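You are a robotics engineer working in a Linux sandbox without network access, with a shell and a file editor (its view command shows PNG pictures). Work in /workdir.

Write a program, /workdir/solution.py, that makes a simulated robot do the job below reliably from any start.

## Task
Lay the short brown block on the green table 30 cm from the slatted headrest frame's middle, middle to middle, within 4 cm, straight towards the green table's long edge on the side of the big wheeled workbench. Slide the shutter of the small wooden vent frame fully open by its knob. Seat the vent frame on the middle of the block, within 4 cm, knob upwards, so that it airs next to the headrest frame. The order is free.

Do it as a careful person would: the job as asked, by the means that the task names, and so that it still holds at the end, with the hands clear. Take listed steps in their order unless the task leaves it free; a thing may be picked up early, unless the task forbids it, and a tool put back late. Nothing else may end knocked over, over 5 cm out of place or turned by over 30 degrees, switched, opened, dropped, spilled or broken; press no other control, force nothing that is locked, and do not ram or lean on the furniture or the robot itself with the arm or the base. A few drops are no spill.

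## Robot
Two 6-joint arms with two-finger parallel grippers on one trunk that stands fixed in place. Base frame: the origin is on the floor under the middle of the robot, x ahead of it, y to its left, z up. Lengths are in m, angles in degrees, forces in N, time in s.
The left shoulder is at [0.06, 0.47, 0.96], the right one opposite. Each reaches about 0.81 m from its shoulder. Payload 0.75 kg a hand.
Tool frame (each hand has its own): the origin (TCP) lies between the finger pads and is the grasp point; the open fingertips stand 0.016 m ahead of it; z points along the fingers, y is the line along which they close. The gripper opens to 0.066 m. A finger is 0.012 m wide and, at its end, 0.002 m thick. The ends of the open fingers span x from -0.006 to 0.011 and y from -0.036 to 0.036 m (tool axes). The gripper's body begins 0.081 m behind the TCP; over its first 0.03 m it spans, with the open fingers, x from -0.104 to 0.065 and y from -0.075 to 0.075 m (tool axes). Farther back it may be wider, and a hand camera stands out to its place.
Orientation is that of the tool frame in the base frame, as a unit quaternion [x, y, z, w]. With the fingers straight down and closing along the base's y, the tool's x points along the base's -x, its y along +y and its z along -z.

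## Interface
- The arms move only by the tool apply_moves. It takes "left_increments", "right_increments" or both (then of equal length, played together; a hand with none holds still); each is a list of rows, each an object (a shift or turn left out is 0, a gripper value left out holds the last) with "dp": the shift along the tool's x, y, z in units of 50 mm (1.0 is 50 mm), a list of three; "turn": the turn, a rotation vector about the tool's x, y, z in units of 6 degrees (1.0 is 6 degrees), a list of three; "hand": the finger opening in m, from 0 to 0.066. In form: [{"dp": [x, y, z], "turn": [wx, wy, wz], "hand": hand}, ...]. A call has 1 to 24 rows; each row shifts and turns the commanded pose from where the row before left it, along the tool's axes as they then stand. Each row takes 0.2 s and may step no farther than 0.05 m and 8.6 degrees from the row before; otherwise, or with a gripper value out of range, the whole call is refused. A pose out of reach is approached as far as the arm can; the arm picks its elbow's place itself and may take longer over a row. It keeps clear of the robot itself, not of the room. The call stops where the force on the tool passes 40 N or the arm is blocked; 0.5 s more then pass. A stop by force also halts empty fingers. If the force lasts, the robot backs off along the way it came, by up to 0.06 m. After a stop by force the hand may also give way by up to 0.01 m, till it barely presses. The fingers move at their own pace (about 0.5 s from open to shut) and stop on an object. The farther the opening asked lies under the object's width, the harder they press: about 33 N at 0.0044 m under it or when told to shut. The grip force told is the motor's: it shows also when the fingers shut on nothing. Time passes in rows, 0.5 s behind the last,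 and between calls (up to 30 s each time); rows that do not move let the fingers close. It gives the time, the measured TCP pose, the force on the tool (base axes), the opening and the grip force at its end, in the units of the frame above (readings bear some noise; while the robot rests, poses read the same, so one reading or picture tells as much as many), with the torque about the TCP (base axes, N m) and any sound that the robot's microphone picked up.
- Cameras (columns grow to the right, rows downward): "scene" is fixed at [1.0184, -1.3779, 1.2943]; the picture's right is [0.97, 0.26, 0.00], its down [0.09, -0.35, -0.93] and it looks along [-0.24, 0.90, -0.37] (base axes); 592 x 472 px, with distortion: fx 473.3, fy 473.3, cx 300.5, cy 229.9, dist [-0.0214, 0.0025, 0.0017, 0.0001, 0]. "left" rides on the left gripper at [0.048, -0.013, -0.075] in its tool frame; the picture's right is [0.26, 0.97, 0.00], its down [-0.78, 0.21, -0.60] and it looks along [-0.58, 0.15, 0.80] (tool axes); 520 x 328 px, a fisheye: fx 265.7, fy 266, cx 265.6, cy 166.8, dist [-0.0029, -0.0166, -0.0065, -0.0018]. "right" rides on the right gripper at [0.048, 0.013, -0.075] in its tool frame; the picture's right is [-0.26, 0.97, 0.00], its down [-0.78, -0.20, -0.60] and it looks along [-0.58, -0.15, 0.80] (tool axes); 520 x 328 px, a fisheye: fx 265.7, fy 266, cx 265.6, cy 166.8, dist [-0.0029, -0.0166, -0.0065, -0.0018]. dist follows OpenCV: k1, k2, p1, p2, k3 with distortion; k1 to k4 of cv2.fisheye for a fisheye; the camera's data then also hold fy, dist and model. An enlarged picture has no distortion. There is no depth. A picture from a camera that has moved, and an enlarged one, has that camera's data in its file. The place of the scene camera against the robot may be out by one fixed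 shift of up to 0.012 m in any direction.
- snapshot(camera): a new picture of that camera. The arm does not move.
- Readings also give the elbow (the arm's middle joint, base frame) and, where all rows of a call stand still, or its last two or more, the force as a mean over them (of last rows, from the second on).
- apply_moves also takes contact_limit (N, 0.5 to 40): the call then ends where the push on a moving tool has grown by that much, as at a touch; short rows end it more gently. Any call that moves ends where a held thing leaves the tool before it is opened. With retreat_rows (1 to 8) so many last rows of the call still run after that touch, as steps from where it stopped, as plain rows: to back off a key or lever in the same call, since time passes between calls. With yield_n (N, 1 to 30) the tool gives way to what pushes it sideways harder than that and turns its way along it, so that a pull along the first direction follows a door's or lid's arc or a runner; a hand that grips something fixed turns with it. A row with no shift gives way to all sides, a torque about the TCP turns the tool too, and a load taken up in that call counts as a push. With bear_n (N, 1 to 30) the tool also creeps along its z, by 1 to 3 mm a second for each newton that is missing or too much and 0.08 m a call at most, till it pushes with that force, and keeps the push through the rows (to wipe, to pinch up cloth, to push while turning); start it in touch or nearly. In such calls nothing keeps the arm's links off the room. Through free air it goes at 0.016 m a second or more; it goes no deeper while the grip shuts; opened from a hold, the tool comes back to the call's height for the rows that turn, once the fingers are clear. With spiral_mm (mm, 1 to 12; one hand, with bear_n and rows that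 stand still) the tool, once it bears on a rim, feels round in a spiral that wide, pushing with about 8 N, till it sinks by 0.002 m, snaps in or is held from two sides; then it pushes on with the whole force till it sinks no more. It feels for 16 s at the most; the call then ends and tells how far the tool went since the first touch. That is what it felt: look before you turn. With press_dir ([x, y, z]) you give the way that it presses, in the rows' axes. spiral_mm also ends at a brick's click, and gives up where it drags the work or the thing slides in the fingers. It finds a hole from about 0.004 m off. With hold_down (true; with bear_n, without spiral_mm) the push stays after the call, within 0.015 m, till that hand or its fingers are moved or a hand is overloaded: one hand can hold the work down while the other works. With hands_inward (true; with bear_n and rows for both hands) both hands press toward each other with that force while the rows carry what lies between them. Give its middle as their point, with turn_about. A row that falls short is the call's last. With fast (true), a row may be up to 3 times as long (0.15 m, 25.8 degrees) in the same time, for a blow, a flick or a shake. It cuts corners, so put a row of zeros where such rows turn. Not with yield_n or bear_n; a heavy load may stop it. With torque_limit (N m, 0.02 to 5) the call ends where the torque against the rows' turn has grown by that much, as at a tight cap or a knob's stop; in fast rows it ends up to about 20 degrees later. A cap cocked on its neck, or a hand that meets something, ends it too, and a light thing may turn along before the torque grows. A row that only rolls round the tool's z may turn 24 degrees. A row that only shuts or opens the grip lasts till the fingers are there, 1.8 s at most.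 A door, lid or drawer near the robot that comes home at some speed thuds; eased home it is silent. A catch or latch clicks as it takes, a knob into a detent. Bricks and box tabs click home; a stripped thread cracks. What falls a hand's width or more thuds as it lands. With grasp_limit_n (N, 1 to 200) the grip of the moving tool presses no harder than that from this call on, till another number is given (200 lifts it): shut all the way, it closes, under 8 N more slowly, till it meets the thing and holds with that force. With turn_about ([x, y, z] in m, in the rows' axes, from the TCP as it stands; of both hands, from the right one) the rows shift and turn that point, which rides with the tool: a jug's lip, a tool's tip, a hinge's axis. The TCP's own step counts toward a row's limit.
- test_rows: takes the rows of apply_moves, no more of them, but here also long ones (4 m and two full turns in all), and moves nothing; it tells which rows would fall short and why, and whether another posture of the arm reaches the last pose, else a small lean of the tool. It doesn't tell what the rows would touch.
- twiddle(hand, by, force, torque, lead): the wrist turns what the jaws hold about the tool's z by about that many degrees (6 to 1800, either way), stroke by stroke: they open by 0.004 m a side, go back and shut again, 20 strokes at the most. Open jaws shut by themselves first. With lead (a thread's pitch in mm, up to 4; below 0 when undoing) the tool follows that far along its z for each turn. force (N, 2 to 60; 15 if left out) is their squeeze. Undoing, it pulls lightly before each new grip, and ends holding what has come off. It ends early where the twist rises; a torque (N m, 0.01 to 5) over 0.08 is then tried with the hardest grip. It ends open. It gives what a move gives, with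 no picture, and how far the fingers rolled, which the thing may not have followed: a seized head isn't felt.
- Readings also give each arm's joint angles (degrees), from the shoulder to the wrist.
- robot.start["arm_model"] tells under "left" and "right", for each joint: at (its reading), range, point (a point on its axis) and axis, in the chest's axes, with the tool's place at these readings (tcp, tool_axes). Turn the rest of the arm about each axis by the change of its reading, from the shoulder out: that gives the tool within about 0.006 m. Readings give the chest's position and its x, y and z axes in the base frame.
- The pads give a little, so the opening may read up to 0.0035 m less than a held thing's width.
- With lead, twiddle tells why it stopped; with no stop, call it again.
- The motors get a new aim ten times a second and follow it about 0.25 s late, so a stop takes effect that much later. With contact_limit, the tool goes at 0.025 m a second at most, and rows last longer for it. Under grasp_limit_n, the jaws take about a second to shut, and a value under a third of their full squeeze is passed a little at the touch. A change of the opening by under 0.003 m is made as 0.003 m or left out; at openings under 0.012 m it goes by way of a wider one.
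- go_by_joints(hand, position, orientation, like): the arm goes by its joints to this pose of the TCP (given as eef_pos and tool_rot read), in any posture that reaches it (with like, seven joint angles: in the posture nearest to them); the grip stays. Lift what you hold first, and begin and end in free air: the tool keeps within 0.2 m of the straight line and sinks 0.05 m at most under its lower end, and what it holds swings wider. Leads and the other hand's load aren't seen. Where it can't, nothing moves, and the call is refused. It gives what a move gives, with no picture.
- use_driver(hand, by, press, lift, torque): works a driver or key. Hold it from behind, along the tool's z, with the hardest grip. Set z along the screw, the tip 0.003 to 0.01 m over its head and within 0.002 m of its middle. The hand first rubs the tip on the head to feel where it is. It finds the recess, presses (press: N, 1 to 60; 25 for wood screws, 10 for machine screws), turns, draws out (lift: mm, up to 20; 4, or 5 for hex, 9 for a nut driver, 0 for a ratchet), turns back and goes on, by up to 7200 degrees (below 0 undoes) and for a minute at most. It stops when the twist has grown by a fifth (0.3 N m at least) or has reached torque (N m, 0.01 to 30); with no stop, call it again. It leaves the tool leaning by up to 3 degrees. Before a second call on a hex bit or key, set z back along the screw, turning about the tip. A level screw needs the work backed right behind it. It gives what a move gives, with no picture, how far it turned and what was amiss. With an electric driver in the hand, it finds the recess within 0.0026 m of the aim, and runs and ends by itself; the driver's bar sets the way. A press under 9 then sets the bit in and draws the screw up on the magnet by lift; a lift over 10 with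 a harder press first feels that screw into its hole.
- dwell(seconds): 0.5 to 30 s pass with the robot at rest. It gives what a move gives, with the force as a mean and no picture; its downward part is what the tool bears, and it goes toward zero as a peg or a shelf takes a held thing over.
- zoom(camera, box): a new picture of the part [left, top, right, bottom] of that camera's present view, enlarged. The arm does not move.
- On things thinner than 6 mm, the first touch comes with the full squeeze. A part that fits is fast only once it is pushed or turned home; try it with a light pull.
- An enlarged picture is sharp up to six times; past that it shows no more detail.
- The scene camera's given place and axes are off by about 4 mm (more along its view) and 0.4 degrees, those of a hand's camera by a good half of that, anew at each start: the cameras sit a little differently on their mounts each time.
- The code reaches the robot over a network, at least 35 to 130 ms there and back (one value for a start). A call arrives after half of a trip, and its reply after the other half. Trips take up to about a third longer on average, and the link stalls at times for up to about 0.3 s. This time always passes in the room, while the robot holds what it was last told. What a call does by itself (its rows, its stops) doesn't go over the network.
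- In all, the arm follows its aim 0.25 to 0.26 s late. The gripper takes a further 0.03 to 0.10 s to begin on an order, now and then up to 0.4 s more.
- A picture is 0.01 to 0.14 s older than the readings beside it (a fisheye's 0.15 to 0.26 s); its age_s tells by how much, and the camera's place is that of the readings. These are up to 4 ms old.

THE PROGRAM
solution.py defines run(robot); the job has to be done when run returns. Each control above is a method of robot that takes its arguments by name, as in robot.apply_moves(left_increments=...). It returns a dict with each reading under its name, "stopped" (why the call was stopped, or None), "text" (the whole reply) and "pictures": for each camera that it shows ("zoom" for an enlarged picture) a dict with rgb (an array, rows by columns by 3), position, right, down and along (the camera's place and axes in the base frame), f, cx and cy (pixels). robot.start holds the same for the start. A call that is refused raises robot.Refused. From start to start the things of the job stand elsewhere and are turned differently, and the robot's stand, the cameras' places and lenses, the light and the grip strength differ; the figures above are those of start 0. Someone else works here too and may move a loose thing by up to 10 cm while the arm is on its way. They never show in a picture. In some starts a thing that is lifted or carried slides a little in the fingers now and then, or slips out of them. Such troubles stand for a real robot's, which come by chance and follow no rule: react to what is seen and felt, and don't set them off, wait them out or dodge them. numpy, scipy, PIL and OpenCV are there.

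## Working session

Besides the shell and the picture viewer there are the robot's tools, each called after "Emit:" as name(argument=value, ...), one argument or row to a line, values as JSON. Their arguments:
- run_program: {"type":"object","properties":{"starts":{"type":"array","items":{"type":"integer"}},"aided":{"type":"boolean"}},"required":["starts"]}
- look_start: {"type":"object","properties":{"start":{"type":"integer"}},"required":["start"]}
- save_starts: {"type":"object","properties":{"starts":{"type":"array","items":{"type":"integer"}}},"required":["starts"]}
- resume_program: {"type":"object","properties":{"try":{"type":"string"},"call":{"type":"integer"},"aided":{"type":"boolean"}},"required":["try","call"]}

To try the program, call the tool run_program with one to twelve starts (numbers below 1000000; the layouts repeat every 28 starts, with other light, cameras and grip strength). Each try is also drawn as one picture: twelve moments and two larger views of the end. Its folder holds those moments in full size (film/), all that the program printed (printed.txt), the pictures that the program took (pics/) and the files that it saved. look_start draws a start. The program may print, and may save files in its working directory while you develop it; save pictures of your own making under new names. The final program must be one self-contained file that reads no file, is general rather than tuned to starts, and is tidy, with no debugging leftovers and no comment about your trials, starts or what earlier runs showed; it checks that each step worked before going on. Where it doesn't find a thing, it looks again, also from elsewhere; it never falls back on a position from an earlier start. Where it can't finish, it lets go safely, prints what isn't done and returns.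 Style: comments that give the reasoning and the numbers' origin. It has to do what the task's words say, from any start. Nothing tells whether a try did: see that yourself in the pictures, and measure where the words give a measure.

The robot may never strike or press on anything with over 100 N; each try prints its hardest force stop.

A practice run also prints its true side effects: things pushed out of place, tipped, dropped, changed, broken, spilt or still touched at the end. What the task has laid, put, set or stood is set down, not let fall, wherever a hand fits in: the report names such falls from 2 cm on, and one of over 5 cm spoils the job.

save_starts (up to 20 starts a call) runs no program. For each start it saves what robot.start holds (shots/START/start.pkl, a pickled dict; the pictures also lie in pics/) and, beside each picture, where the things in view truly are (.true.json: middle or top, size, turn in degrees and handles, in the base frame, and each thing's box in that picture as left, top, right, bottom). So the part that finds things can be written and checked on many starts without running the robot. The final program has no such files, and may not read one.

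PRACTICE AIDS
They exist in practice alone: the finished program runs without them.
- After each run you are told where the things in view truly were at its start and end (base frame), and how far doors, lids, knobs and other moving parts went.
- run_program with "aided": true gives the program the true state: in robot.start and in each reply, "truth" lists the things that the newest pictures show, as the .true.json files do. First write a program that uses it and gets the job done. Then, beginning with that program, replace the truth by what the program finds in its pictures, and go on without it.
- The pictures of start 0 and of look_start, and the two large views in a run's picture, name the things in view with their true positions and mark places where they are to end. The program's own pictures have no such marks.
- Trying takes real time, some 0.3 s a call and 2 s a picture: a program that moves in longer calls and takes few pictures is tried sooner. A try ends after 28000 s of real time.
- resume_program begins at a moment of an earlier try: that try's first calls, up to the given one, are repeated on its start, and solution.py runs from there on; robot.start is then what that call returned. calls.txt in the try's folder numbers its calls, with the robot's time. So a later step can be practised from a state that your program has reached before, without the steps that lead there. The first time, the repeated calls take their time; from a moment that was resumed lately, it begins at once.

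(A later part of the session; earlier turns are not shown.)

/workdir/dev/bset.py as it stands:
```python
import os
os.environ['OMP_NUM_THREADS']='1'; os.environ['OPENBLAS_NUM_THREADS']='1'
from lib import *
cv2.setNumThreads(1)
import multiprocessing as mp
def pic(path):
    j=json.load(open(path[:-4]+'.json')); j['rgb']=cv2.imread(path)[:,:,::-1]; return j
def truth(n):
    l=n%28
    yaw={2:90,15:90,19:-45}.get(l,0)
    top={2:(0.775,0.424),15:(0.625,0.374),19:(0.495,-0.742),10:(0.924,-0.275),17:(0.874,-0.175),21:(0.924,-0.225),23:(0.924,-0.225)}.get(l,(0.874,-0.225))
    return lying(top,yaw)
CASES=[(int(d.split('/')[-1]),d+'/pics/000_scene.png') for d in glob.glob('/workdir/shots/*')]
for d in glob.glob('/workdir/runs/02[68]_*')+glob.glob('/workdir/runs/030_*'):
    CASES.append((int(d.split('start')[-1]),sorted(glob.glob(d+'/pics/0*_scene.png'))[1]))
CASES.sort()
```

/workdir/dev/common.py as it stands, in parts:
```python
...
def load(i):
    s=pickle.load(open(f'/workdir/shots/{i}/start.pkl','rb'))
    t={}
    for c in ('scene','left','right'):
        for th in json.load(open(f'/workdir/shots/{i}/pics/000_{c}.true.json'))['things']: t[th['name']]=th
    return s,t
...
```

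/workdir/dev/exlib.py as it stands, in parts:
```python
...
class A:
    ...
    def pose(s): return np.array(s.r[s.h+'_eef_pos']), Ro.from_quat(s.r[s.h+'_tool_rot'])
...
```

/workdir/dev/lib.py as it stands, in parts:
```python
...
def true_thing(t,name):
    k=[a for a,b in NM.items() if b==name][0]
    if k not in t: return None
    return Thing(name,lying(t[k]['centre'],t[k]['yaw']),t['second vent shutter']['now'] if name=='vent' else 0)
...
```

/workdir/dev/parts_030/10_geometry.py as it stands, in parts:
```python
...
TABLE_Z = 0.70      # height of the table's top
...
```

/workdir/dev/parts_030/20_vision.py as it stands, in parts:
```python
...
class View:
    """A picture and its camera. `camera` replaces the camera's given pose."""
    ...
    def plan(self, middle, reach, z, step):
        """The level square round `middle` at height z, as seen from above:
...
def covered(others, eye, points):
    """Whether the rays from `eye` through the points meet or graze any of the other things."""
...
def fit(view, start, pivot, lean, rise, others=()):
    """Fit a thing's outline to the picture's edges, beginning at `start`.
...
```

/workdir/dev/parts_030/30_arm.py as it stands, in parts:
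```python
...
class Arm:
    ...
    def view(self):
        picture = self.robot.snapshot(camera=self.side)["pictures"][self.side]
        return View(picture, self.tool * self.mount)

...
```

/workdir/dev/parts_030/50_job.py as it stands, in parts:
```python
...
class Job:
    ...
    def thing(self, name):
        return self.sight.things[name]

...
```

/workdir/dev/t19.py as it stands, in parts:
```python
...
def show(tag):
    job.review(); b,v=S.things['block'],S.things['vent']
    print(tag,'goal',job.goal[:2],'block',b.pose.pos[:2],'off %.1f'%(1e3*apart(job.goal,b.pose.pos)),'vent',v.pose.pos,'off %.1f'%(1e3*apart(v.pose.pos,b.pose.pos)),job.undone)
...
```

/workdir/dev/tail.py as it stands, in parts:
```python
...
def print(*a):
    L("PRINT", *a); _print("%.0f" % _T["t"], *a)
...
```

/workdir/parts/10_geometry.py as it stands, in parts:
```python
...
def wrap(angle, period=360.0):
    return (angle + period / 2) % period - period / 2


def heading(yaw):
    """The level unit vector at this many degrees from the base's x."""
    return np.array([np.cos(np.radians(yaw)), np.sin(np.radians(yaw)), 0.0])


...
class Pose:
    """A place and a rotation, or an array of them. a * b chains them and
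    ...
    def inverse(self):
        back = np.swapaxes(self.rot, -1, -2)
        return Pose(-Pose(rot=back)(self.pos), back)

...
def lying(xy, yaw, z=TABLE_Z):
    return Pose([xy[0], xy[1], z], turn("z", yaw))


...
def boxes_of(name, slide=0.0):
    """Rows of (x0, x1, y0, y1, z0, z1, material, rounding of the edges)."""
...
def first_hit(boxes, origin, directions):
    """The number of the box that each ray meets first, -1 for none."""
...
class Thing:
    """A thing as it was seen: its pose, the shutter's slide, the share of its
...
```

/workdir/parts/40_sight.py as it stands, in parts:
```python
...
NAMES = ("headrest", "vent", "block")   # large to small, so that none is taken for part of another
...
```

```bash
cd /workdir; cat > parts/25_scene.py <<'E'


def find_boards(view, middle, others):
    """The frame of the three white boards, with x along them away from the work area's `middle`;
    None if they don't show. Often only their near ends are in view, and from low down their
    flanks all but close the gaps between them."""
    step, half, top, eye = 0.008, 0.6, TABLE_Z + 0.028, view.camera.pos
    points, rgb, clear = view.plan(middle, 0.9 + half, top, step)
    clear &= ~covered(others, eye, points)
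    # They give back about twice as much blue as the table does; halfway is 0.35 in logarithms.
    blue = np.log(rgb[..., 2] + 10)
    table = np.median(blue[clear & (np.linalg.norm(points - middle, axis=-1) < 0.35)])
    pale = (np.tanh((blue - table - 0.35) / 0.12) * clear).astype(np.float32)

    def match(yaw):
        """The best place at this yaw for their first 0.5 m. Bare table proves nothing,
        so round them only what is pale counts, and against."""
        ends = lying(middle + 0.25 * heading(yaw), yaw)
        local, stencil = ends.inverse(), view.plan(ends.pos, half, top, step)[0]
        near = local(stencil)[..., 0] < 0.5
        white = near & (first_hit(boxes_of("boards"), local(eye), local(stencil) - local(eye)) >= 0)
        rim = near & ~white & (cv2.dilate(white.astype(np.uint8), np.ones((13, 13))) > 0)
        score = (cv2.matchTemplate(pale, np.float32(white / white.sum()), cv2.TM_CCORR)
                 - cv2.matchTemplate(np.maximum(pale, 0), np.float32(1.5 * rim / rim.sum()), cv2.TM_CCORR))
        places = points[len(stencil) // 2:, len(stencil) // 2:][:len(score), :len(score)]
        score[(places - middle) @ heading(yaw) < -0.25] = -1        # these would be the other ends
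        return Thing("boards", lying(places[np.unravel_index(score.argmax(), score.shape)], yaw), 0.0, score.max())

    rough = sorted(map(match, range(0, 360, 4)), key=lambda thing: -thing.support)[:8]
    fits = [fit(view, thing, thing.pose.pos, 0.3, 0.003, others) for thing in rough]
    DBG[:] = [rough, fits]
    best = max(fits, key=lambda thing: thing.support ** 2 * thing.shown)
    return lying(best.pose.pos, best.pose.yaw) if best.support > 0.5 else None
DBG = []
E
cat > dev/t23.py <<'E'
from bset import *
Y={0:.017,1:.137,2:.189,3:-.031,4:.137,5:.129,6:-.103,7:.201,8:-.079,9:-.079,10:.091,11:.101,12:.129,13:-.043,14:.081,15:.111,16:-.075,17:.055,18:.165,19:-.09,20:.201,21:.177,22:-.031,23:.113,24:.057,25:-.103,26:-.055,27:-.095}
BARE=os.environ.get('BARE')
def one(c):
    n,f=c; v=View(pic(f)); t0=time.process_time()
    t=load(n if os.path.exists('/workdir/shots/%d'%n) else n%28)[1]
    things=[x for x in (true_thing(t,k) for k in NAMES) if x and not BARE]
    mid=np.mean([x.pose.pos for x in things],0) if things else WORK_AREA
    b=find_boards(v,mid,[Thing('chest',Pose())]+things); T=truth(n)*Pose([-0.13,Y[n%28],0])
    rough,fits=DBG
    rows=[[wrap(r.pose.yaw-T.yaw),*T.inverse()(r.pose.pos)[:2],r.support,wrap(t.pose.yaw-T.yaw),*T.inverse()(t.pose.pos)[:2],t.support,t.shown] for r,t in zip(rough,fits)]
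    return n,(None if b is None else [wrap(b.yaw-T.yaw),*T.inverse()(b.pos)[:2]]),np.array(rows),time.process_time()-t0
cs=[c for c in CASES if len(sys.argv)<2 or str(c[0]) in sys.argv[1:]]
with mp.Pool(2) as P: res=P.map(one,cs)
pickle.dump(res,open('t23.pkl','wb'))
for n,b,rows,t in res:
    if len(sys.argv)>1 or b is None or abs(b[0]-1.3)>1.5 or abs(b[1])>0.035 or abs(b[2])>0.04: print(n,b and np.array(b),'%.1fs'%t); print(rows[:5])
e=np.array([r[1] for r in res if r[1] is not None]); print(len(res),len(e)); print(np.percentile(e,[0,1,10,50,90,99,100],axis=0))
E
cd dev; python3 t23.py 343 328 1026 1010 1104 7 1089;  python3 t23.py
```

```text
7 None 2.2s
[[ 0.    -0.221  0.413  0.249  0.491 -0.231  0.422  0.222  0.613]
 [-4.    -0.229  0.437  0.227 -0.036 -0.233  0.44   0.224  0.622]
 [ 4.    -0.213  0.389  0.212  0.928 -0.231  0.393  0.186  0.6  ]
 [-8.    -0.229  0.469  0.202 -0.73  -0.234  0.462  0.238  0.637]
 [ 8.    -0.205  0.365  0.173  8.551 -0.219  0.36   0.113  0.593]]
328 [ 0.415 -0.018  0.032] 2.8s
[[ 0.    -0.014  0.044  0.089  0.415 -0.018  0.032  0.909  0.256]
 [-4.    -0.03   0.052  0.088  0.338 -0.019  0.033  0.906  0.256]
 [ 4.    -0.022  0.036  0.079  0.481 -0.018  0.032  0.906  0.256]
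 [92.     0.05   0.364  0.077 89.979  0.06   0.368  0.618  0.136]
 [88.     0.042  0.364  0.077 89.177  0.058  0.366  0.609  0.135]]
343 [ 0.87  -0.007  0.005] 2.4s
[[   0.       0.003   -0.003    0.094    0.831   -0.006    0.004    0.928    0.299]
 [  -4.      -0.013    0.021    0.091    0.656   -0.008    0.006    0.916    0.301]
 [   4.      -0.013    0.005    0.077    0.818   -0.007    0.005    0.931    0.3  ]
 [  -8.      -0.021    0.037    0.075    0.519   -0.009    0.008    0.913    0.302]
 [-168.       0.171   -0.923    0.054 -169.444    0.183   -0.934    0.178    0.161]]
1010 [ 0.716 -0.006  0.029] 2.3s
[[ -2.     -0.009   0.037   0.283   0.441  -0.006   0.031   0.962   0.349]
 [  2.     -0.009   0.029   0.278   0.545  -0.006   0.03    0.964   0.348]
 [ -6.     -0.017   0.053   0.256   0.355  -0.007   0.032   0.962   0.349]
 [  6.     -0.009   0.021   0.235   0.632  -0.006   0.03    0.973   0.348]
 [-10.     -0.025   0.069   0.182   0.28   -0.007   0.032   0.962   0.35 ]]
1026 [ 0.714 -0.014  0.031] 2.5s
[[ 0.    -0.004  0.032  0.11   0.665 -0.013  0.031  0.954  0.273]
 [-4.    -0.02   0.048  0.102  0.618 -0.014  0.032  0.954  0.274]
 [ 4.    -0.02   0.032  0.094  0.714 -0.014  0.031  0.956  0.274]
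 [88.     0.076  0.336  0.089 87.648  0.091  0.349  0.665  0.103]
 [92.     0.084  0.344  0.087 89.955  0.095  0.355  0.675  0.103]]
1089 [ 1.666 -0.01  -0.001] 2.9s
[[ 0.    -0.006  0.009  0.592  1.7   -0.01  -0.001  0.776  0.533]
 [ 4.    -0.006 -0.007  0.568  1.734 -0.01  -0.001  0.756  0.533]
 [-4.    -0.006  0.025  0.335  1.666 -0.01  -0.001  0.789  0.533]
 [ 8.    -0.006 -0.023  0.312  1.784 -0.009 -0.001  0.76   0.533]
 [92.     0.29   0.601  0.255 90.935  0.321  0.615  0.479  0.347]]
1104 [ 0.616 -0.01   0.035] 2.5s
[[-4.    -0.019  0.055  0.196  0.949 -0.009  0.034  0.989  0.247]
 [ 0.    -0.003  0.031  0.192  1.232 -0.007  0.032  0.986  0.247]
 [-8.    -0.027  0.063  0.185  0.616 -0.01   0.035  0.997  0.249]
 [ 4.    -0.003  0.031  0.18   1.303 -0.007  0.032  0.984  0.247]
 [ 8.    -0.003  0.023  0.161  1.436 -0.007  0.031  0.987  0.248]]
7 6
[[ 0.415 -0.018 -0.001]
 [ 0.426 -0.018 -0.   ]
 [ 0.516 -0.016  0.002]
 [ 0.715 -0.01   0.03 ]
 [ 1.268 -0.007  0.034]
 [ 1.626 -0.006  0.035]
 [ 1.666 -0.006  0.035]]
1 None 3.1s
[[ 28.     -0.727   0.51    0.208  28.094  -0.727   0.51    0.016   0.171]
 [-88.     -0.791   0.006   0.207 -89.917  -0.801   0.015   0.57    0.22 ]
 [ 32.     -0.727   0.486   0.204  31.936  -0.728   0.487   0.038   0.211]
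 [-92.     -0.775   0.03    0.201 -90.129  -0.799   0.039   0.647   0.2  ]
 [ 24.     -0.711   0.542   0.186  23.334  -0.711   0.542   0.044   0.197]]
4 None 2.3s
[[  0.     -0.484  -0.87    0.282  -2.257  -0.485  -0.898   0.395   0.815]
 [ -4.     -0.476  -0.846   0.249  -3.691  -0.488  -0.883   0.412   0.815]
 [ -8.     -0.476  -0.822   0.218  -7.512  -0.472  -0.851   0.333   0.818]
 [  4.      0.428  -0.902   0.17   -0.934   0.421  -0.924   0.365   0.811]
 [-12.     -0.476  -0.806   0.166 -10.672  -0.468  -0.826   0.248   0.819]]
7 None 2.7s
[[ 0.    -0.221  0.413  0.249  0.491 -0.231  0.422  0.222  0.613]
 [-4.    -0.229  0.437  0.227 -0.036 -0.233  0.44   0.224  0.622]
 [ 4.    -0.213  0.389  0.212  0.928 -0.231  0.393  0.186  0.6  ]
 [-8.    -0.229  0.469  0.202 -0.73  -0.234  0.462  0.238  0.637]
 [ 8.    -0.205  0.365  0.173  8.551 -0.219  0.36   0.113  0.593]]
8 [-1.272 -0.261 -0.592] 3.1s
[[  0.     -0.218  -0.566   0.424  -1.293  -0.219  -0.589   0.44    0.92 ]
 [ -4.     -0.21   -0.542   0.388  -2.567  -0.211  -0.574   0.43    0.925]
 [ -8.     -0.202  -0.518   0.38   -4.502  -0.204  -0.553   0.389   0.93 ]
 [-12.     -0.202  -0.502   0.361  -6.531  -0.205  -0.533   0.317   0.915]
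 [  4.     -0.226  -0.582   0.356  -1.272  -0.261  -0.592   0.51    0.903]]
15 None 2.7s
[[-2.     0.318  0.604  0.258  0.603  0.312  0.615  0.246  0.514]
 [ 2.     0.326  0.588  0.255  0.953  0.317  0.612  0.244  0.512]
 [ 6.     0.398  0.572  0.223  1.867  0.398  0.608  0.215  0.496]
 [-6.     0.358  0.612  0.218  0.202  0.358  0.618  0.233  0.503]
 [10.     0.398  0.556  0.215  3.505  0.397  0.598  0.224  0.497]]
16 [-1.007 -0.253 -0.645] 2.7s
[[-12.     -0.178  -0.52    0.369 -11.489  -0.182  -0.535   0.366   0.919]
 [ -8.     -0.186  -0.552   0.369  -8.538  -0.188  -0.569   0.373   0.927]
 [ -4.     -0.202  -0.576   0.361  -6.176  -0.204  -0.595   0.47    0.918]
 [-16.     -0.17   -0.496   0.359 -13.884  -0.174  -0.51    0.332   0.913]
 [  0.     -0.21   -0.6     0.342  -3.726  -0.237  -0.62    0.472   0.929]]
19 None 3.1s
[[ -7.     -0.126  -0.574   0.408  -6.155  -0.124  -0.591   0.322   0.94 ]
 [ -3.     -0.126  -0.596   0.397  -4.25   -0.125  -0.616   0.336   0.935]
 [-11.     -0.126  -0.551   0.391  -8.075  -0.148  -0.564   0.277   0.901]
 [  1.     -0.126  -0.619   0.379  -2.159  -0.126  -0.642   0.41    0.927]
 [  5.     -0.131  -0.636   0.358  -0.253  -0.131  -0.663   0.409   0.918]]
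24 None 2.7s
[[ 0.    -0.241  0.707  0.311  0.895 -0.242  0.735  0.497  1.   ]
 [ 4.    -0.241  0.691  0.285  1.123 -0.242  0.731  0.496  1.   ]
 [ 8.    -0.233  0.667  0.228  1.465 -0.241  0.725  0.497  1.   ]
 [-4.    -0.241  0.723  0.214  0.681 -0.242  0.739  0.498  1.   ]
 [12.    -0.225  0.643  0.163  2.041 -0.241  0.715  0.496  1.   ]]
26 None 2.4s
[[  0.     -0.051  -0.677   0.38    0.403  -0.056  -0.712   0.368   1.   ]
 [ -4.     -0.043  -0.653   0.336  -0.51   -0.088  -0.699   0.429   1.   ]
 [ -8.     -0.043  -0.629   0.314  -1.947  -0.084  -0.679   0.328   1.   ]
 [  4.     -0.051  -0.693   0.309   0.95   -0.09   -0.719   0.388   1.   ]
 [-12.     -0.043  -0.597   0.284  -7.549  -0.049  -0.624   0.224   1.   ]]
314 [ 1.52  -0.036  0.016] 3.1s
[[ 0.    -0.035  0.018  0.534  1.52  -0.036  0.016  0.872  0.568]
 [ 4.    -0.043  0.002  0.504  1.632 -0.036  0.015  0.813  0.571]
 [-4.    -0.043  0.034  0.292  1.384 -0.036  0.017  0.767  0.567]
 [ 8.    -0.043 -0.006  0.275  1.708 -0.036  0.015  0.741  0.571]
 [-8.     0.397  0.042  0.096  1.273  0.4    0.028  0.683  0.204]]
316 None 3.0s
[[ -4.     -0.05   -0.622   0.254  -1.299  -0.065  -0.673   0.429   1.   ]
 [  4.     -0.05   -0.662   0.252   0.174  -0.07   -0.691   0.433   1.   ]
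 [-92.     -0.794   0.234   0.248 -90.201  -0.826   0.242   0.698   0.192]
 [  0.     -0.042  -0.646   0.247  -0.27   -0.065  -0.685   0.419   1.   ]
 [ -8.     -0.05   -0.598   0.23   -3.416  -0.061  -0.651   0.368   1.   ]]
321 None 2.6s
[[-48.     -0.77   -0.29    0.361 -48.515  -0.779  -0.292   0.272   0.725]
 [-44.     -0.794  -0.314   0.357 -44.964  -0.807  -0.318   0.284   0.724]
 [-52.     -0.746  -0.266   0.355 -51.881  -0.753  -0.26    0.255   0.729]
 [-56.     -0.706  -0.234   0.338 -53.836  -0.719  -0.232   0.231   0.738]
 [-40.     -0.802  -0.338   0.333 -36.719  -0.802  -0.355   0.291   0.734]]
322 [ 0.311 -0.007  0.041] 2.5s
[[ 0.     0.145  0.625  0.327 -0.481  0.141  0.648  0.592  0.668]
 [ 4.     0.137  0.609  0.301  0.05   0.14   0.643  0.593  0.669]
 [ 8.     0.145  0.585  0.252  0.983  0.141  0.632  0.591  0.667]
 [-4.     0.145  0.641  0.238 -0.897  0.14   0.653  0.594  0.669]
 [12.     0.145  0.561  0.192  2.565  0.14   0.614  0.48   0.666]]
324 [ 2.286 -0.201  0.795] 3.6s
[[ 0.    -0.194  0.784  0.401  0.932 -0.201  0.819  0.525  1.   ]
 [ 4.    -0.194  0.768  0.327  1.214 -0.201  0.814  0.524  1.   ]
 [-4.    -0.194  0.8    0.275  0.699 -0.201  0.823  0.525  1.   ]
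 [ 8.    -0.194  0.744  0.257  1.683 -0.201  0.806  0.527  1.   ]
 [12.    -0.178  0.72   0.196  2.286 -0.201  0.795  0.528  1.   ]]
327 None 2.7s
[[ 1.    -0.324 -0.613  0.169 -2.195 -0.324 -0.625  0.318  0.828]
 [-3.    -0.307 -0.585  0.167 -3.687 -0.308 -0.607  0.305  0.891]
 [ 5.    -0.329 -0.642  0.162 -0.759 -0.329 -0.642  0.345  0.821]
 [-7.    -0.295 -0.562  0.149 -5.4   -0.298 -0.587  0.309  0.886]
 [ 9.    -0.341 -0.664  0.144  0.934 -0.341 -0.661  0.374  0.81 ]]
329 None 3.0s
[[ 92.     -0.501   0.368   0.092  92.389  -0.51    0.355   0.027   0.548]
 [128.     -0.261   0.368   0.077 132.921  -0.275   0.354   0.045   0.328]
 [ 88.     -0.525   0.368   0.076  88.861  -0.528   0.355   0.02    0.636]
 [124.     -0.277   0.376   0.076 127.921  -0.293   0.362   0.024   0.453]
 [120.     -0.301   0.384   0.076 121.861  -0.314   0.366   0.023   0.485]]
332 [ 0.589 -0.09   0.022] 2.8s
[[ 96.      0.423   0.467   0.489  90.694   0.381   0.49    0.441   0.882]
 [ 92.      0.407   0.459   0.473  90.435   0.38    0.49    0.445   0.879]
 [100.      0.439   0.459   0.471  90.983   0.383   0.487   0.438   0.886]
 [ 88.      0.535   0.451   0.455  90.339   0.539   0.449   0.274   0.608]
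 [  0.     -0.089   0.035   0.422   0.589  -0.09    0.022   0.966   0.954]]
333 None 2.6s
[[-56.     -0.782  -0.287   0.382 -55.287  -0.796  -0.29    0.19    0.739]
 [-52.     -0.798  -0.311   0.381 -54.24   -0.81   -0.301   0.207   0.756]
 [-48.     -0.806  -0.327   0.366 -47.52   -0.808  -0.328   0.21    0.726]
 [-44.     -0.822  -0.343   0.354 -44.16   -0.813  -0.353   0.206   0.741]
 [-60.     -0.774  -0.271   0.345 -58.904  -0.785  -0.281   0.197   0.745]]
338 None 2.1s
[[-38.      0.655   0.685   0.222 -45.705   0.652   0.681   0.206   0.909]
 [-46.      0.631   0.773   0.217 -49.512   0.631   0.773   0.215   0.818]
 [-34.      0.655   0.661   0.214 -34.37    0.655   0.661   0.15    0.926]
 [-42.      0.655   0.717   0.213 -47.754   0.653   0.715   0.187   0.887]
 [-50.      0.639   0.789   0.207 -50.95    0.639   0.789   0.227   0.811]]
339 [ 1.334 -0.043 -0.001] 2.7s
[[ 4.    -0.044 -0.015  0.661  1.618 -0.043 -0.002  0.847  0.733]
 [ 0.    -0.036  0.001  0.624  1.334 -0.043 -0.001  0.949  0.731]
 [ 8.    -0.052 -0.031  0.415  1.678 -0.044 -0.002  0.785  0.733]
 [-4.    -0.052  0.017  0.41   1.311 -0.044 -0.001  0.919  0.733]
 [12.    -0.164 -0.063  0.166  1.89  -0.159 -0.006  0.584  0.797]]
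340 None 3.0s
[[-88.      0.444  -0.55    0.333 -89.672   0.435  -0.55    0.165   0.517]
 [-76.      0.356  -0.542   0.324 -78.152   0.351  -0.543   0.1     0.532]
 [-92.      0.468  -0.518   0.322 -92.48    0.457  -0.517   0.136   0.535]
 [-80.      0.388  -0.534   0.317 -85.565   0.388  -0.534   0.15    0.57 ]
 [-84.      0.42   -0.558   0.311 -88.026   0.413  -0.559   0.163   0.535]]
342 [-1.16   0.214 -0.648] 2.6s
[[-84.      0.421  -0.374   0.527 -82.779   0.408  -0.387   0.113   0.807]
 [-88.      0.453  -0.374   0.503 -88.988   0.427  -0.376   0.119   0.849]
 [-80.      0.397  -0.39    0.502 -81.409   0.4    -0.422   0.157   0.804]
 [-76.      0.373  -0.398   0.47  -76.625   0.387  -0.421   0.136   0.755]
 [-92.      0.469  -0.374   0.446 -91.058   0.437  -0.374   0.171   0.845]]
1001 None 2.6s
[[ 0.    -0.341 -0.84   0.258 -2.362 -0.351 -0.886  0.418  0.883]
 [-4.    -0.357 -0.824  0.257 -2.999 -0.366 -0.878  0.429  0.864]
 [ 4.    -0.341 -0.856  0.249 -1.806 -0.357 -0.892  0.421  0.877]
 [ 8.    -0.333 -0.872  0.228 -1.36  -0.351 -0.898  0.417  0.881]
 [-8.    -0.365 -0.8    0.2   -4.712 -0.37  -0.859  0.401  0.87 ]]
1004 [ 0.802 -0.067  0.019] 3.0s
[[ 0.    -0.065  0.019  0.794  0.756 -0.068  0.019  0.986  0.911]
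 [ 4.    -0.057  0.011  0.629  0.802 -0.067  0.019  0.988  0.909]
 [-4.    -0.081  0.043  0.597  0.673 -0.071  0.02   0.969  0.913]
 [84.     0.319  0.451  0.396 89.167  0.36   0.48   0.551  0.605]
 [88.     0.335  0.459  0.391 89.32   0.361  0.48   0.555  0.607]]
1005 None 2.6s
[[ 8.    -0.382 -0.663  0.159  1.365 -0.382 -0.656  0.297  0.901]
 [ 0.    -0.382 -0.615  0.153 -0.599 -0.382 -0.632  0.299  0.9  ]
 [ 4.    -0.39  -0.647  0.143  0.671 -0.39  -0.648  0.295  0.896]
 [12.    -0.366 -0.679  0.13   2.121 -0.367 -0.664  0.3    0.908]
 [-4.    -0.382 -0.591  0.117 -1.946 -0.383 -0.616  0.301  0.9  ]]
1009 None 2.8s
[[ -88.      -0.175   -0.57     0.449  -89.021   -0.183   -0.57     0.243    0.517]
 [ -92.      -0.151   -0.578    0.44   -92.351   -0.162   -0.578    0.247    0.513]
 [ -84.      -0.199   -0.562    0.439  -83.964   -0.207   -0.608    0.375    0.511]
 [ -96.      -0.135   -0.578    0.418 -100.34    -0.124   -0.612    0.206    0.625]
 [-100.      -0.111   -0.586    0.399 -102.596   -0.106   -0.607    0.208    0.635]]
1012 [ 0.692 -0.037 -0.015] 2.5s
[[ -92.      -0.116   -0.614    0.437  -91.224   -0.128   -0.614    0.444    0.464]
 [ -96.      -0.1     -0.614    0.433  -93.053   -0.114   -0.614    0.432    0.465]
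 [ -88.      -0.132   -0.614    0.425  -89.137   -0.145   -0.615    0.407    0.465]
 [-100.      -0.084   -0.614    0.414  -96.547   -0.089   -0.66     0.383    0.369]
 [ -84.      -0.164   -0.59     0.412  -86.41    -0.172   -0.591    0.31     0.488]]
1014 [-92.73   -0.193  -0.49 ] 2.7s
[[ -92.      -0.179   -0.446    0.491  -97.018   -0.172   -0.474    0.316    0.413]
 [ -96.      -0.155   -0.446    0.49  -102.813   -0.144   -0.463    0.215    0.549]
 [ -88.      -0.203   -0.454    0.475  -92.73    -0.193   -0.49     0.519    0.422]
 [-100.      -0.147   -0.446    0.467 -103.914   -0.136   -0.461    0.226    0.567]
 [ -84.      -0.227   -0.47     0.446  -89.255   -0.213   -0.503    0.512    0.415]]
1015 None 3.1s
[[ 0.    -0.253  0.405  0.229  1.129 -0.26   0.416  0.187  0.648]
 [ 4.    -0.245  0.381  0.206  2.037 -0.258  0.394  0.169  0.641]
 [-4.    -0.261  0.429  0.195  0.338 -0.262  0.435  0.212  0.656]
 [-8.    -0.261  0.461  0.169 -0.185 -0.262  0.462  0.231  0.674]
 [ 8.    -0.229  0.357  0.165 10.663 -0.245  0.353  0.151  0.637]]
1017 [-0.24  -0.062 -0.78 ] 2.2s
[[  0.     -0.023  -0.719   0.611  -1.913  -0.059  -0.76    0.57    1.   ]
 [ -4.     -0.023  -0.695   0.599  -4.141  -0.056  -0.736   0.554   1.   ]
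 [ -8.     -0.023  -0.671   0.569  -8.479  -0.051  -0.693   0.428   1.   ]
 [  4.     -0.031  -0.735   0.547  -0.959  -0.061  -0.771   0.582   1.   ]
 [-12.     -0.015  -0.647   0.53  -12.627  -0.032  -0.659   0.307   1.   ]]
1021 [-3.755  0.055 -0.646] 2.9s
[[ -4.      0.078  -0.602   0.497  -3.755   0.055  -0.646   0.536   1.   ]
 [  0.      0.078  -0.618   0.495  -2.63    0.057  -0.66    0.529   1.   ]
 [ -8.      0.078  -0.57    0.477  -8.964   0.063  -0.588   0.363   1.   ]
 [-12.      0.086  -0.546   0.455 -12.635   0.073  -0.552   0.302   1.   ]
 [  4.      0.07   -0.634   0.44   -1.717   0.052  -0.671   0.521   1.   ]]
1022 [ 1.388 -0.04  -0.016] 3.0s
[[  4.     -0.039  -0.031   0.608   1.552  -0.042  -0.017   0.887   0.775]
 [  0.     -0.031  -0.015   0.595   1.388  -0.04   -0.016   0.991   0.773]
 [  8.     -0.039  -0.047   0.404   1.646  -0.042  -0.017   0.816   0.776]
 [ -4.     -0.039   0.001   0.381   1.35   -0.041  -0.015   0.947   0.774]
 [104.     -0.335   0.393   0.259 102.71   -0.338   0.394   0.108   0.434]]
1024 [ 0.447 -0.101  0.735] 2.8s
[[ 0.    -0.098  0.72   0.292 -0.11  -0.101  0.744  0.508  0.977]
 [ 4.    -0.098  0.704  0.263  0.094 -0.101  0.741  0.509  0.975]
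 [-4.    -0.098  0.736  0.216 -0.309 -0.101  0.748  0.506  0.98 ]
 [ 8.    -0.098  0.68   0.203  0.447 -0.101  0.735  0.512  0.972]
 [12.    -0.09   0.648  0.144  1.266 -0.101  0.723  0.476  0.967]]
1027 None 2.4s
[[  1.     -0.278  -0.681   0.129  -2.016  -0.279  -0.698   0.325   0.848]
 [  5.     -0.29   -0.704   0.12   -0.73   -0.29   -0.712   0.323   0.827]
 [ -3.     -0.261  -0.653   0.111  -3.78   -0.263  -0.677   0.31    0.898]
 [  9.     -0.307  -0.732   0.11    0.982  -0.307  -0.732   0.371   0.809]
 [-39.      1.      0.303   0.1   -38.101   0.999   0.284   0.134   0.667]]
1030 None 2.6s
[[ 8.    -0.199 -0.737  0.188 -0.037 -0.199 -0.722  0.396  0.788]
 [12.    -0.199 -0.753  0.188  0.597 -0.2   -0.729  0.395  0.786]
 [ 0.    -0.223 -0.689  0.18  -1.333 -0.224 -0.706  0.414  0.731]
 [16.    -0.215 -0.777  0.179  2.442 -0.217 -0.75   0.41   0.734]
 [ 4.    -0.215 -0.713  0.171 -0.664 -0.215 -0.714  0.406  0.751]]
1032 [ 1.495 -0.051  0.001] 3.2s
[[ 0.    -0.025  0.011  0.681  1.456 -0.052  0.001  0.978  0.833]
 [ 4.    -0.017 -0.005  0.622  1.495 -0.051  0.001  0.998  0.833]
 [-4.    -0.033  0.019  0.488  1.358 -0.052  0.002  0.844  0.835]
 [ 8.    -0.025 -0.021  0.347  1.51  -0.052  0.001  0.971  0.833]
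 [-8.     0.455  0.035  0.191  0.775  0.45   0.014  0.566  0.346]]
1033 None 2.3s
[[-48.     -0.726  -0.279   0.43  -48.824  -0.737  -0.291   0.224   0.742]
 [-44.     -0.742  -0.295   0.423 -47.331  -0.745  -0.304   0.254   0.74 ]
 [-52.     -0.71   -0.263   0.421 -51.095  -0.725  -0.273   0.169   0.742]
 [-40.     -0.75   -0.311   0.407 -46.51   -0.752  -0.312   0.246   0.729]
 [-56.     -0.686  -0.239   0.403 -59.736  -0.696  -0.238   0.13    0.756]]
1034 None 2.4s
[[   0.      -0.187   -0.605    0.216   -1.459   -0.209   -0.631    0.421    0.969]
 [-116.      -0.899   -0.869    0.21  -116.733   -0.891   -0.874    0.203    0.638]
 [-112.      -0.891   -0.797    0.184 -110.829   -0.895   -0.795    0.251    0.574]
 [   4.      -0.187   -0.629    0.181   -0.765   -0.209   -0.64     0.421    0.972]
 [ -88.      -0.763    0.251    0.18   -89.376   -0.78     0.257    0.669    0.187]]
1041 None 2.4s
[[52.    -0.749  0.463  0.195 52.    -0.749  0.463  0.     0.086]
 [48.    -0.749  0.479  0.191 47.249 -0.753  0.482  0.199  0.107]
 [44.    -0.765  0.503  0.185 44.989 -0.765  0.503  0.273  0.081]
 [ 0.    -0.005 -0.049  0.174  0.856 -0.002 -0.063  0.334  0.941]
 [56.    -0.749  0.439  0.165 55.115 -0.746  0.437  0.029  0.091]]
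1049 [0.067 0.068 0.733] 2.2s
[[ 0.     0.078  0.694  0.308  0.361  0.069  0.728  0.573  0.757]
 [ 4.     0.07   0.678  0.286  0.763  0.068  0.723  0.575  0.757]
 [ 8.     0.078  0.654  0.227  1.332  0.069  0.715  0.573  0.757]
 [-4.     0.07   0.71   0.201  0.067  0.068  0.733  0.576  0.759]
 [12.     0.078  0.63   0.173  2.432  0.068  0.702  0.57   0.755]]
1051 [1.732 0.096 0.021] 2.6s
[[ 2.     0.103  0.044  0.526  1.626  0.101  0.022  0.88   1.   ]
 [-2.     0.111  0.06   0.447  1.594  0.102  0.023  0.878  1.   ]
 [ 6.     0.095  0.02   0.442  1.674  0.099  0.021  0.881  1.   ]
 [-6.     0.103  0.076  0.224  1.562  0.102  0.023  0.879  1.   ]
 [10.     0.086  0.004  0.224  1.732  0.096  0.021  0.885  1.   ]]
1054 [-0.606 -0.21  -0.92 ] 2.8s
[[ -8.     -0.18   -0.84    0.379  -5.815  -0.198  -0.87    0.44    1.   ]
 [ -4.     -0.18   -0.856   0.377  -3.348  -0.204  -0.893   0.521   1.   ]
 [-12.     -0.172  -0.824   0.37   -8.898  -0.185  -0.845   0.349   1.   ]
 [  0.     -0.18   -0.872   0.351  -1.883  -0.207  -0.908   0.524   1.   ]
 [-16.     -0.164  -0.8     0.345 -11.759  -0.174  -0.818   0.278   1.   ]]
1060 [ 1.893 -0.061  0.006] 2.3s
[[ 0.    -0.045  0.016  0.527  1.924 -0.051  0.005  0.97   0.893]
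 [ 4.    -0.045  0.     0.498  1.893 -0.061  0.006  0.99   0.905]
 [-4.    -0.061  0.032  0.441  1.86  -0.051  0.006  0.877  0.895]
 [84.     0.387  0.44   0.354 90.108  0.424  0.465  0.68   0.373]
 [88.     0.395  0.44   0.349 90.263  0.425  0.465  0.684  0.373]]
1066 [1.52  0.081 0.01 ] 2.5s
[[ 2.     0.079  0.021  0.464  1.52   0.081  0.01   0.934  1.   ]
 [-2.     0.087  0.037  0.427  1.499  0.082  0.01   0.933  1.   ]
 [ 6.     0.071 -0.003  0.388  1.553  0.079  0.009  0.934  1.   ]
 [-6.     0.079  0.053  0.249  1.483  0.082  0.01   0.933  1.   ]
 [10.     0.063 -0.019  0.161  1.596  0.077  0.009  0.933  1.   ]]
1067 None 2.3s
[[ -4.     -0.068  -0.671   0.259  -1.008  -0.087  -0.72    0.436   1.   ]
 [  0.     -0.06   -0.695   0.256   0.105  -0.09   -0.733   0.45    1.   ]
 [  4.     -0.068  -0.703   0.246   0.483  -0.092  -0.737   0.446   1.   ]
 [ -8.     -0.068  -0.639   0.236  -4.92   -0.076  -0.678   0.316   1.   ]
 [-92.     -0.78    0.193   0.225 -90.376  -0.808   0.2     0.744   0.185]]
1071 [-0.049 -0.165  0.551] 2.3s
[[ 0.    -0.165  0.533  0.129  0.121 -0.165  0.549  0.586  0.44 ]
 [88.     0.027  0.349  0.124 89.97   0.035  0.351  0.236  0.779]
 [92.    -0.117  0.349  0.119 89.832 -0.126  0.353  0.329  0.986]
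 [ 4.    -0.165  0.517  0.1    0.399 -0.165  0.546  0.586  0.44 ]
 [-4.    -0.165  0.541  0.092 -0.049 -0.165  0.551  0.586  0.44 ]]
1075 [ 0.899 -0.058  0.007] 2.5s
[[  0.     -0.044   0.01    0.605   0.899  -0.058   0.007   0.973   0.947]
 [  4.     -0.036  -0.006   0.594   0.961  -0.037   0.007   0.882   0.934]
 [ -4.     -0.044   0.018   0.406   0.776  -0.056   0.008   0.669   0.947]
 [108.     -0.156   0.378   0.369 107.551  -0.156   0.385   0.163   0.375]
 [112.     -0.132   0.37    0.365 111.812  -0.143   0.376   0.167   0.372]]
1079 [1.423 0.035 0.009] 2.3s
[[ 2.     0.039  0.012  0.313  1.46   0.035  0.008  0.978  0.847]
 [-2.     0.039  0.028  0.309  1.423  0.035  0.009  0.979  0.847]
 [ 6.     0.039 -0.004  0.284  1.508  0.035  0.008  0.978  0.847]
 [-6.     0.039  0.044  0.221  1.389  0.036  0.009  0.979  0.847]
 [10.     0.03  -0.02   0.148  1.484  0.031  0.007  0.968  0.849]]
1086 None 2.2s
[[  0.      0.033  -0.673   0.249  -0.974   0.027  -0.708   0.436   0.852]
 [ -4.      0.025  -0.657   0.228  -1.384   0.025  -0.704   0.434   0.871]
 [  4.      0.025  -0.689   0.208  -0.639   0.025  -0.713   0.437   0.853]
 [ -8.      0.033  -0.633   0.205  -2.498   0.016  -0.691   0.45    0.894]
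 [-12.      0.041  -0.609   0.187  -5.535   0.015  -0.659   0.332   0.89 ]]
1088 [ 1.19  -0.058  0.002] 2.5s
[[ 0.    -0.049  0.003  0.716  1.117 -0.061  0.002  0.925  0.887]
 [ 4.    -0.041 -0.005  0.616  1.19  -0.058  0.002  0.997  0.885]
 [-4.    -0.057  0.019  0.556  1.071 -0.062  0.002  0.858  0.889]
 [ 8.    -0.049 -0.021  0.337  1.211 -0.06   0.002  0.987  0.889]
 [-8.    -0.073  0.035  0.26   0.921 -0.063  0.002  0.751  0.883]]
1094 [2.365 0.048 0.031] 2.3s
[[ 2.     0.055  0.037  0.574  2.391  0.048  0.031  0.956  1.   ]
 [ 6.     0.047  0.021  0.512  2.433  0.047  0.031  0.955  1.   ]
 [-2.     0.055  0.053  0.466  2.365  0.048  0.031  0.957  1.   ]
 [10.     0.039  0.005  0.244  2.5    0.045  0.03   0.955  1.   ]
 [-6.     0.039  0.077  0.202  2.338  0.047  0.031  0.957  1.   ]]
1099 [ 0.27  -0.326  0.588] 2.2s
[[ 0.    -0.317  0.549  0.315  0.963 -0.325  0.572  0.535  0.746]
 [ 4.    -0.317  0.533  0.29   1.227 -0.325  0.568  0.532  0.745]
 [ 8.    -0.301  0.509  0.231  1.577 -0.324  0.561  0.53   0.745]
 [-4.    -0.317  0.581  0.211  0.605 -0.325  0.58   0.535  0.75 ]
 [12.    -0.293  0.485  0.169 10.86  -0.31   0.486  0.188  0.733]]
1108 [-0.988  0.025 -0.663] 2.2s
[[ -8.      0.046  -0.6     0.452  -2.28    0.03   -0.65    0.528   1.   ]
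 [-12.      0.046  -0.576   0.443  -6.384   0.043  -0.612   0.366   1.   ]
 [ -4.      0.046  -0.616   0.43   -0.988   0.025  -0.663   0.567   1.   ]
 [  0.      0.046  -0.632   0.411  -0.267   0.023  -0.672   0.555   1.   ]
 [-16.      0.054  -0.552   0.398 -11.155   0.062  -0.576   0.25    1.   ]]
1114 None 2.2s
[[ 0.    -0.079 -0.649  0.139 -1.131 -0.079 -0.658  0.39   0.923]
 [ 4.    -0.087 -0.673  0.134 -0.095 -0.083 -0.67   0.387  0.92 ]
 [-4.    -0.079 -0.625  0.122 -2.167 -0.078 -0.645  0.388  0.924]
 [ 8.    -0.095 -0.689  0.12   0.766 -0.09  -0.68   0.388  0.921]
 [12.    -0.103 -0.713  0.104  2.442 -0.097 -0.698  0.382  0.924]]
1116 None 2.2s
[[176.      0.015   0.603   0.197 178.876   0.016   0.638   0.319   0.556]
 [  4.     -0.561   0.603   0.182   0.547  -0.561   0.64    0.337   0.94 ]
 [172.      0.015   0.579   0.175 177.473   0.017   0.627   0.318   0.558]
 [  8.     -0.585   0.595   0.146   0.819  -0.585   0.637   0.384   0.811]
 [168.      0.007   0.555   0.144 169.237   0.008   0.556   0.121   0.511]]
184 157
[[-92.73   -0.326  -0.92 ]
 [ -2.365  -0.257  -0.715]
 [  0.308  -0.041  -0.019]
 [  1.126  -0.012   0.003]
 [  1.737   0.014   0.028]
 [  2.302   0.088   0.734]
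 [  2.365   0.214   0.795]]
```

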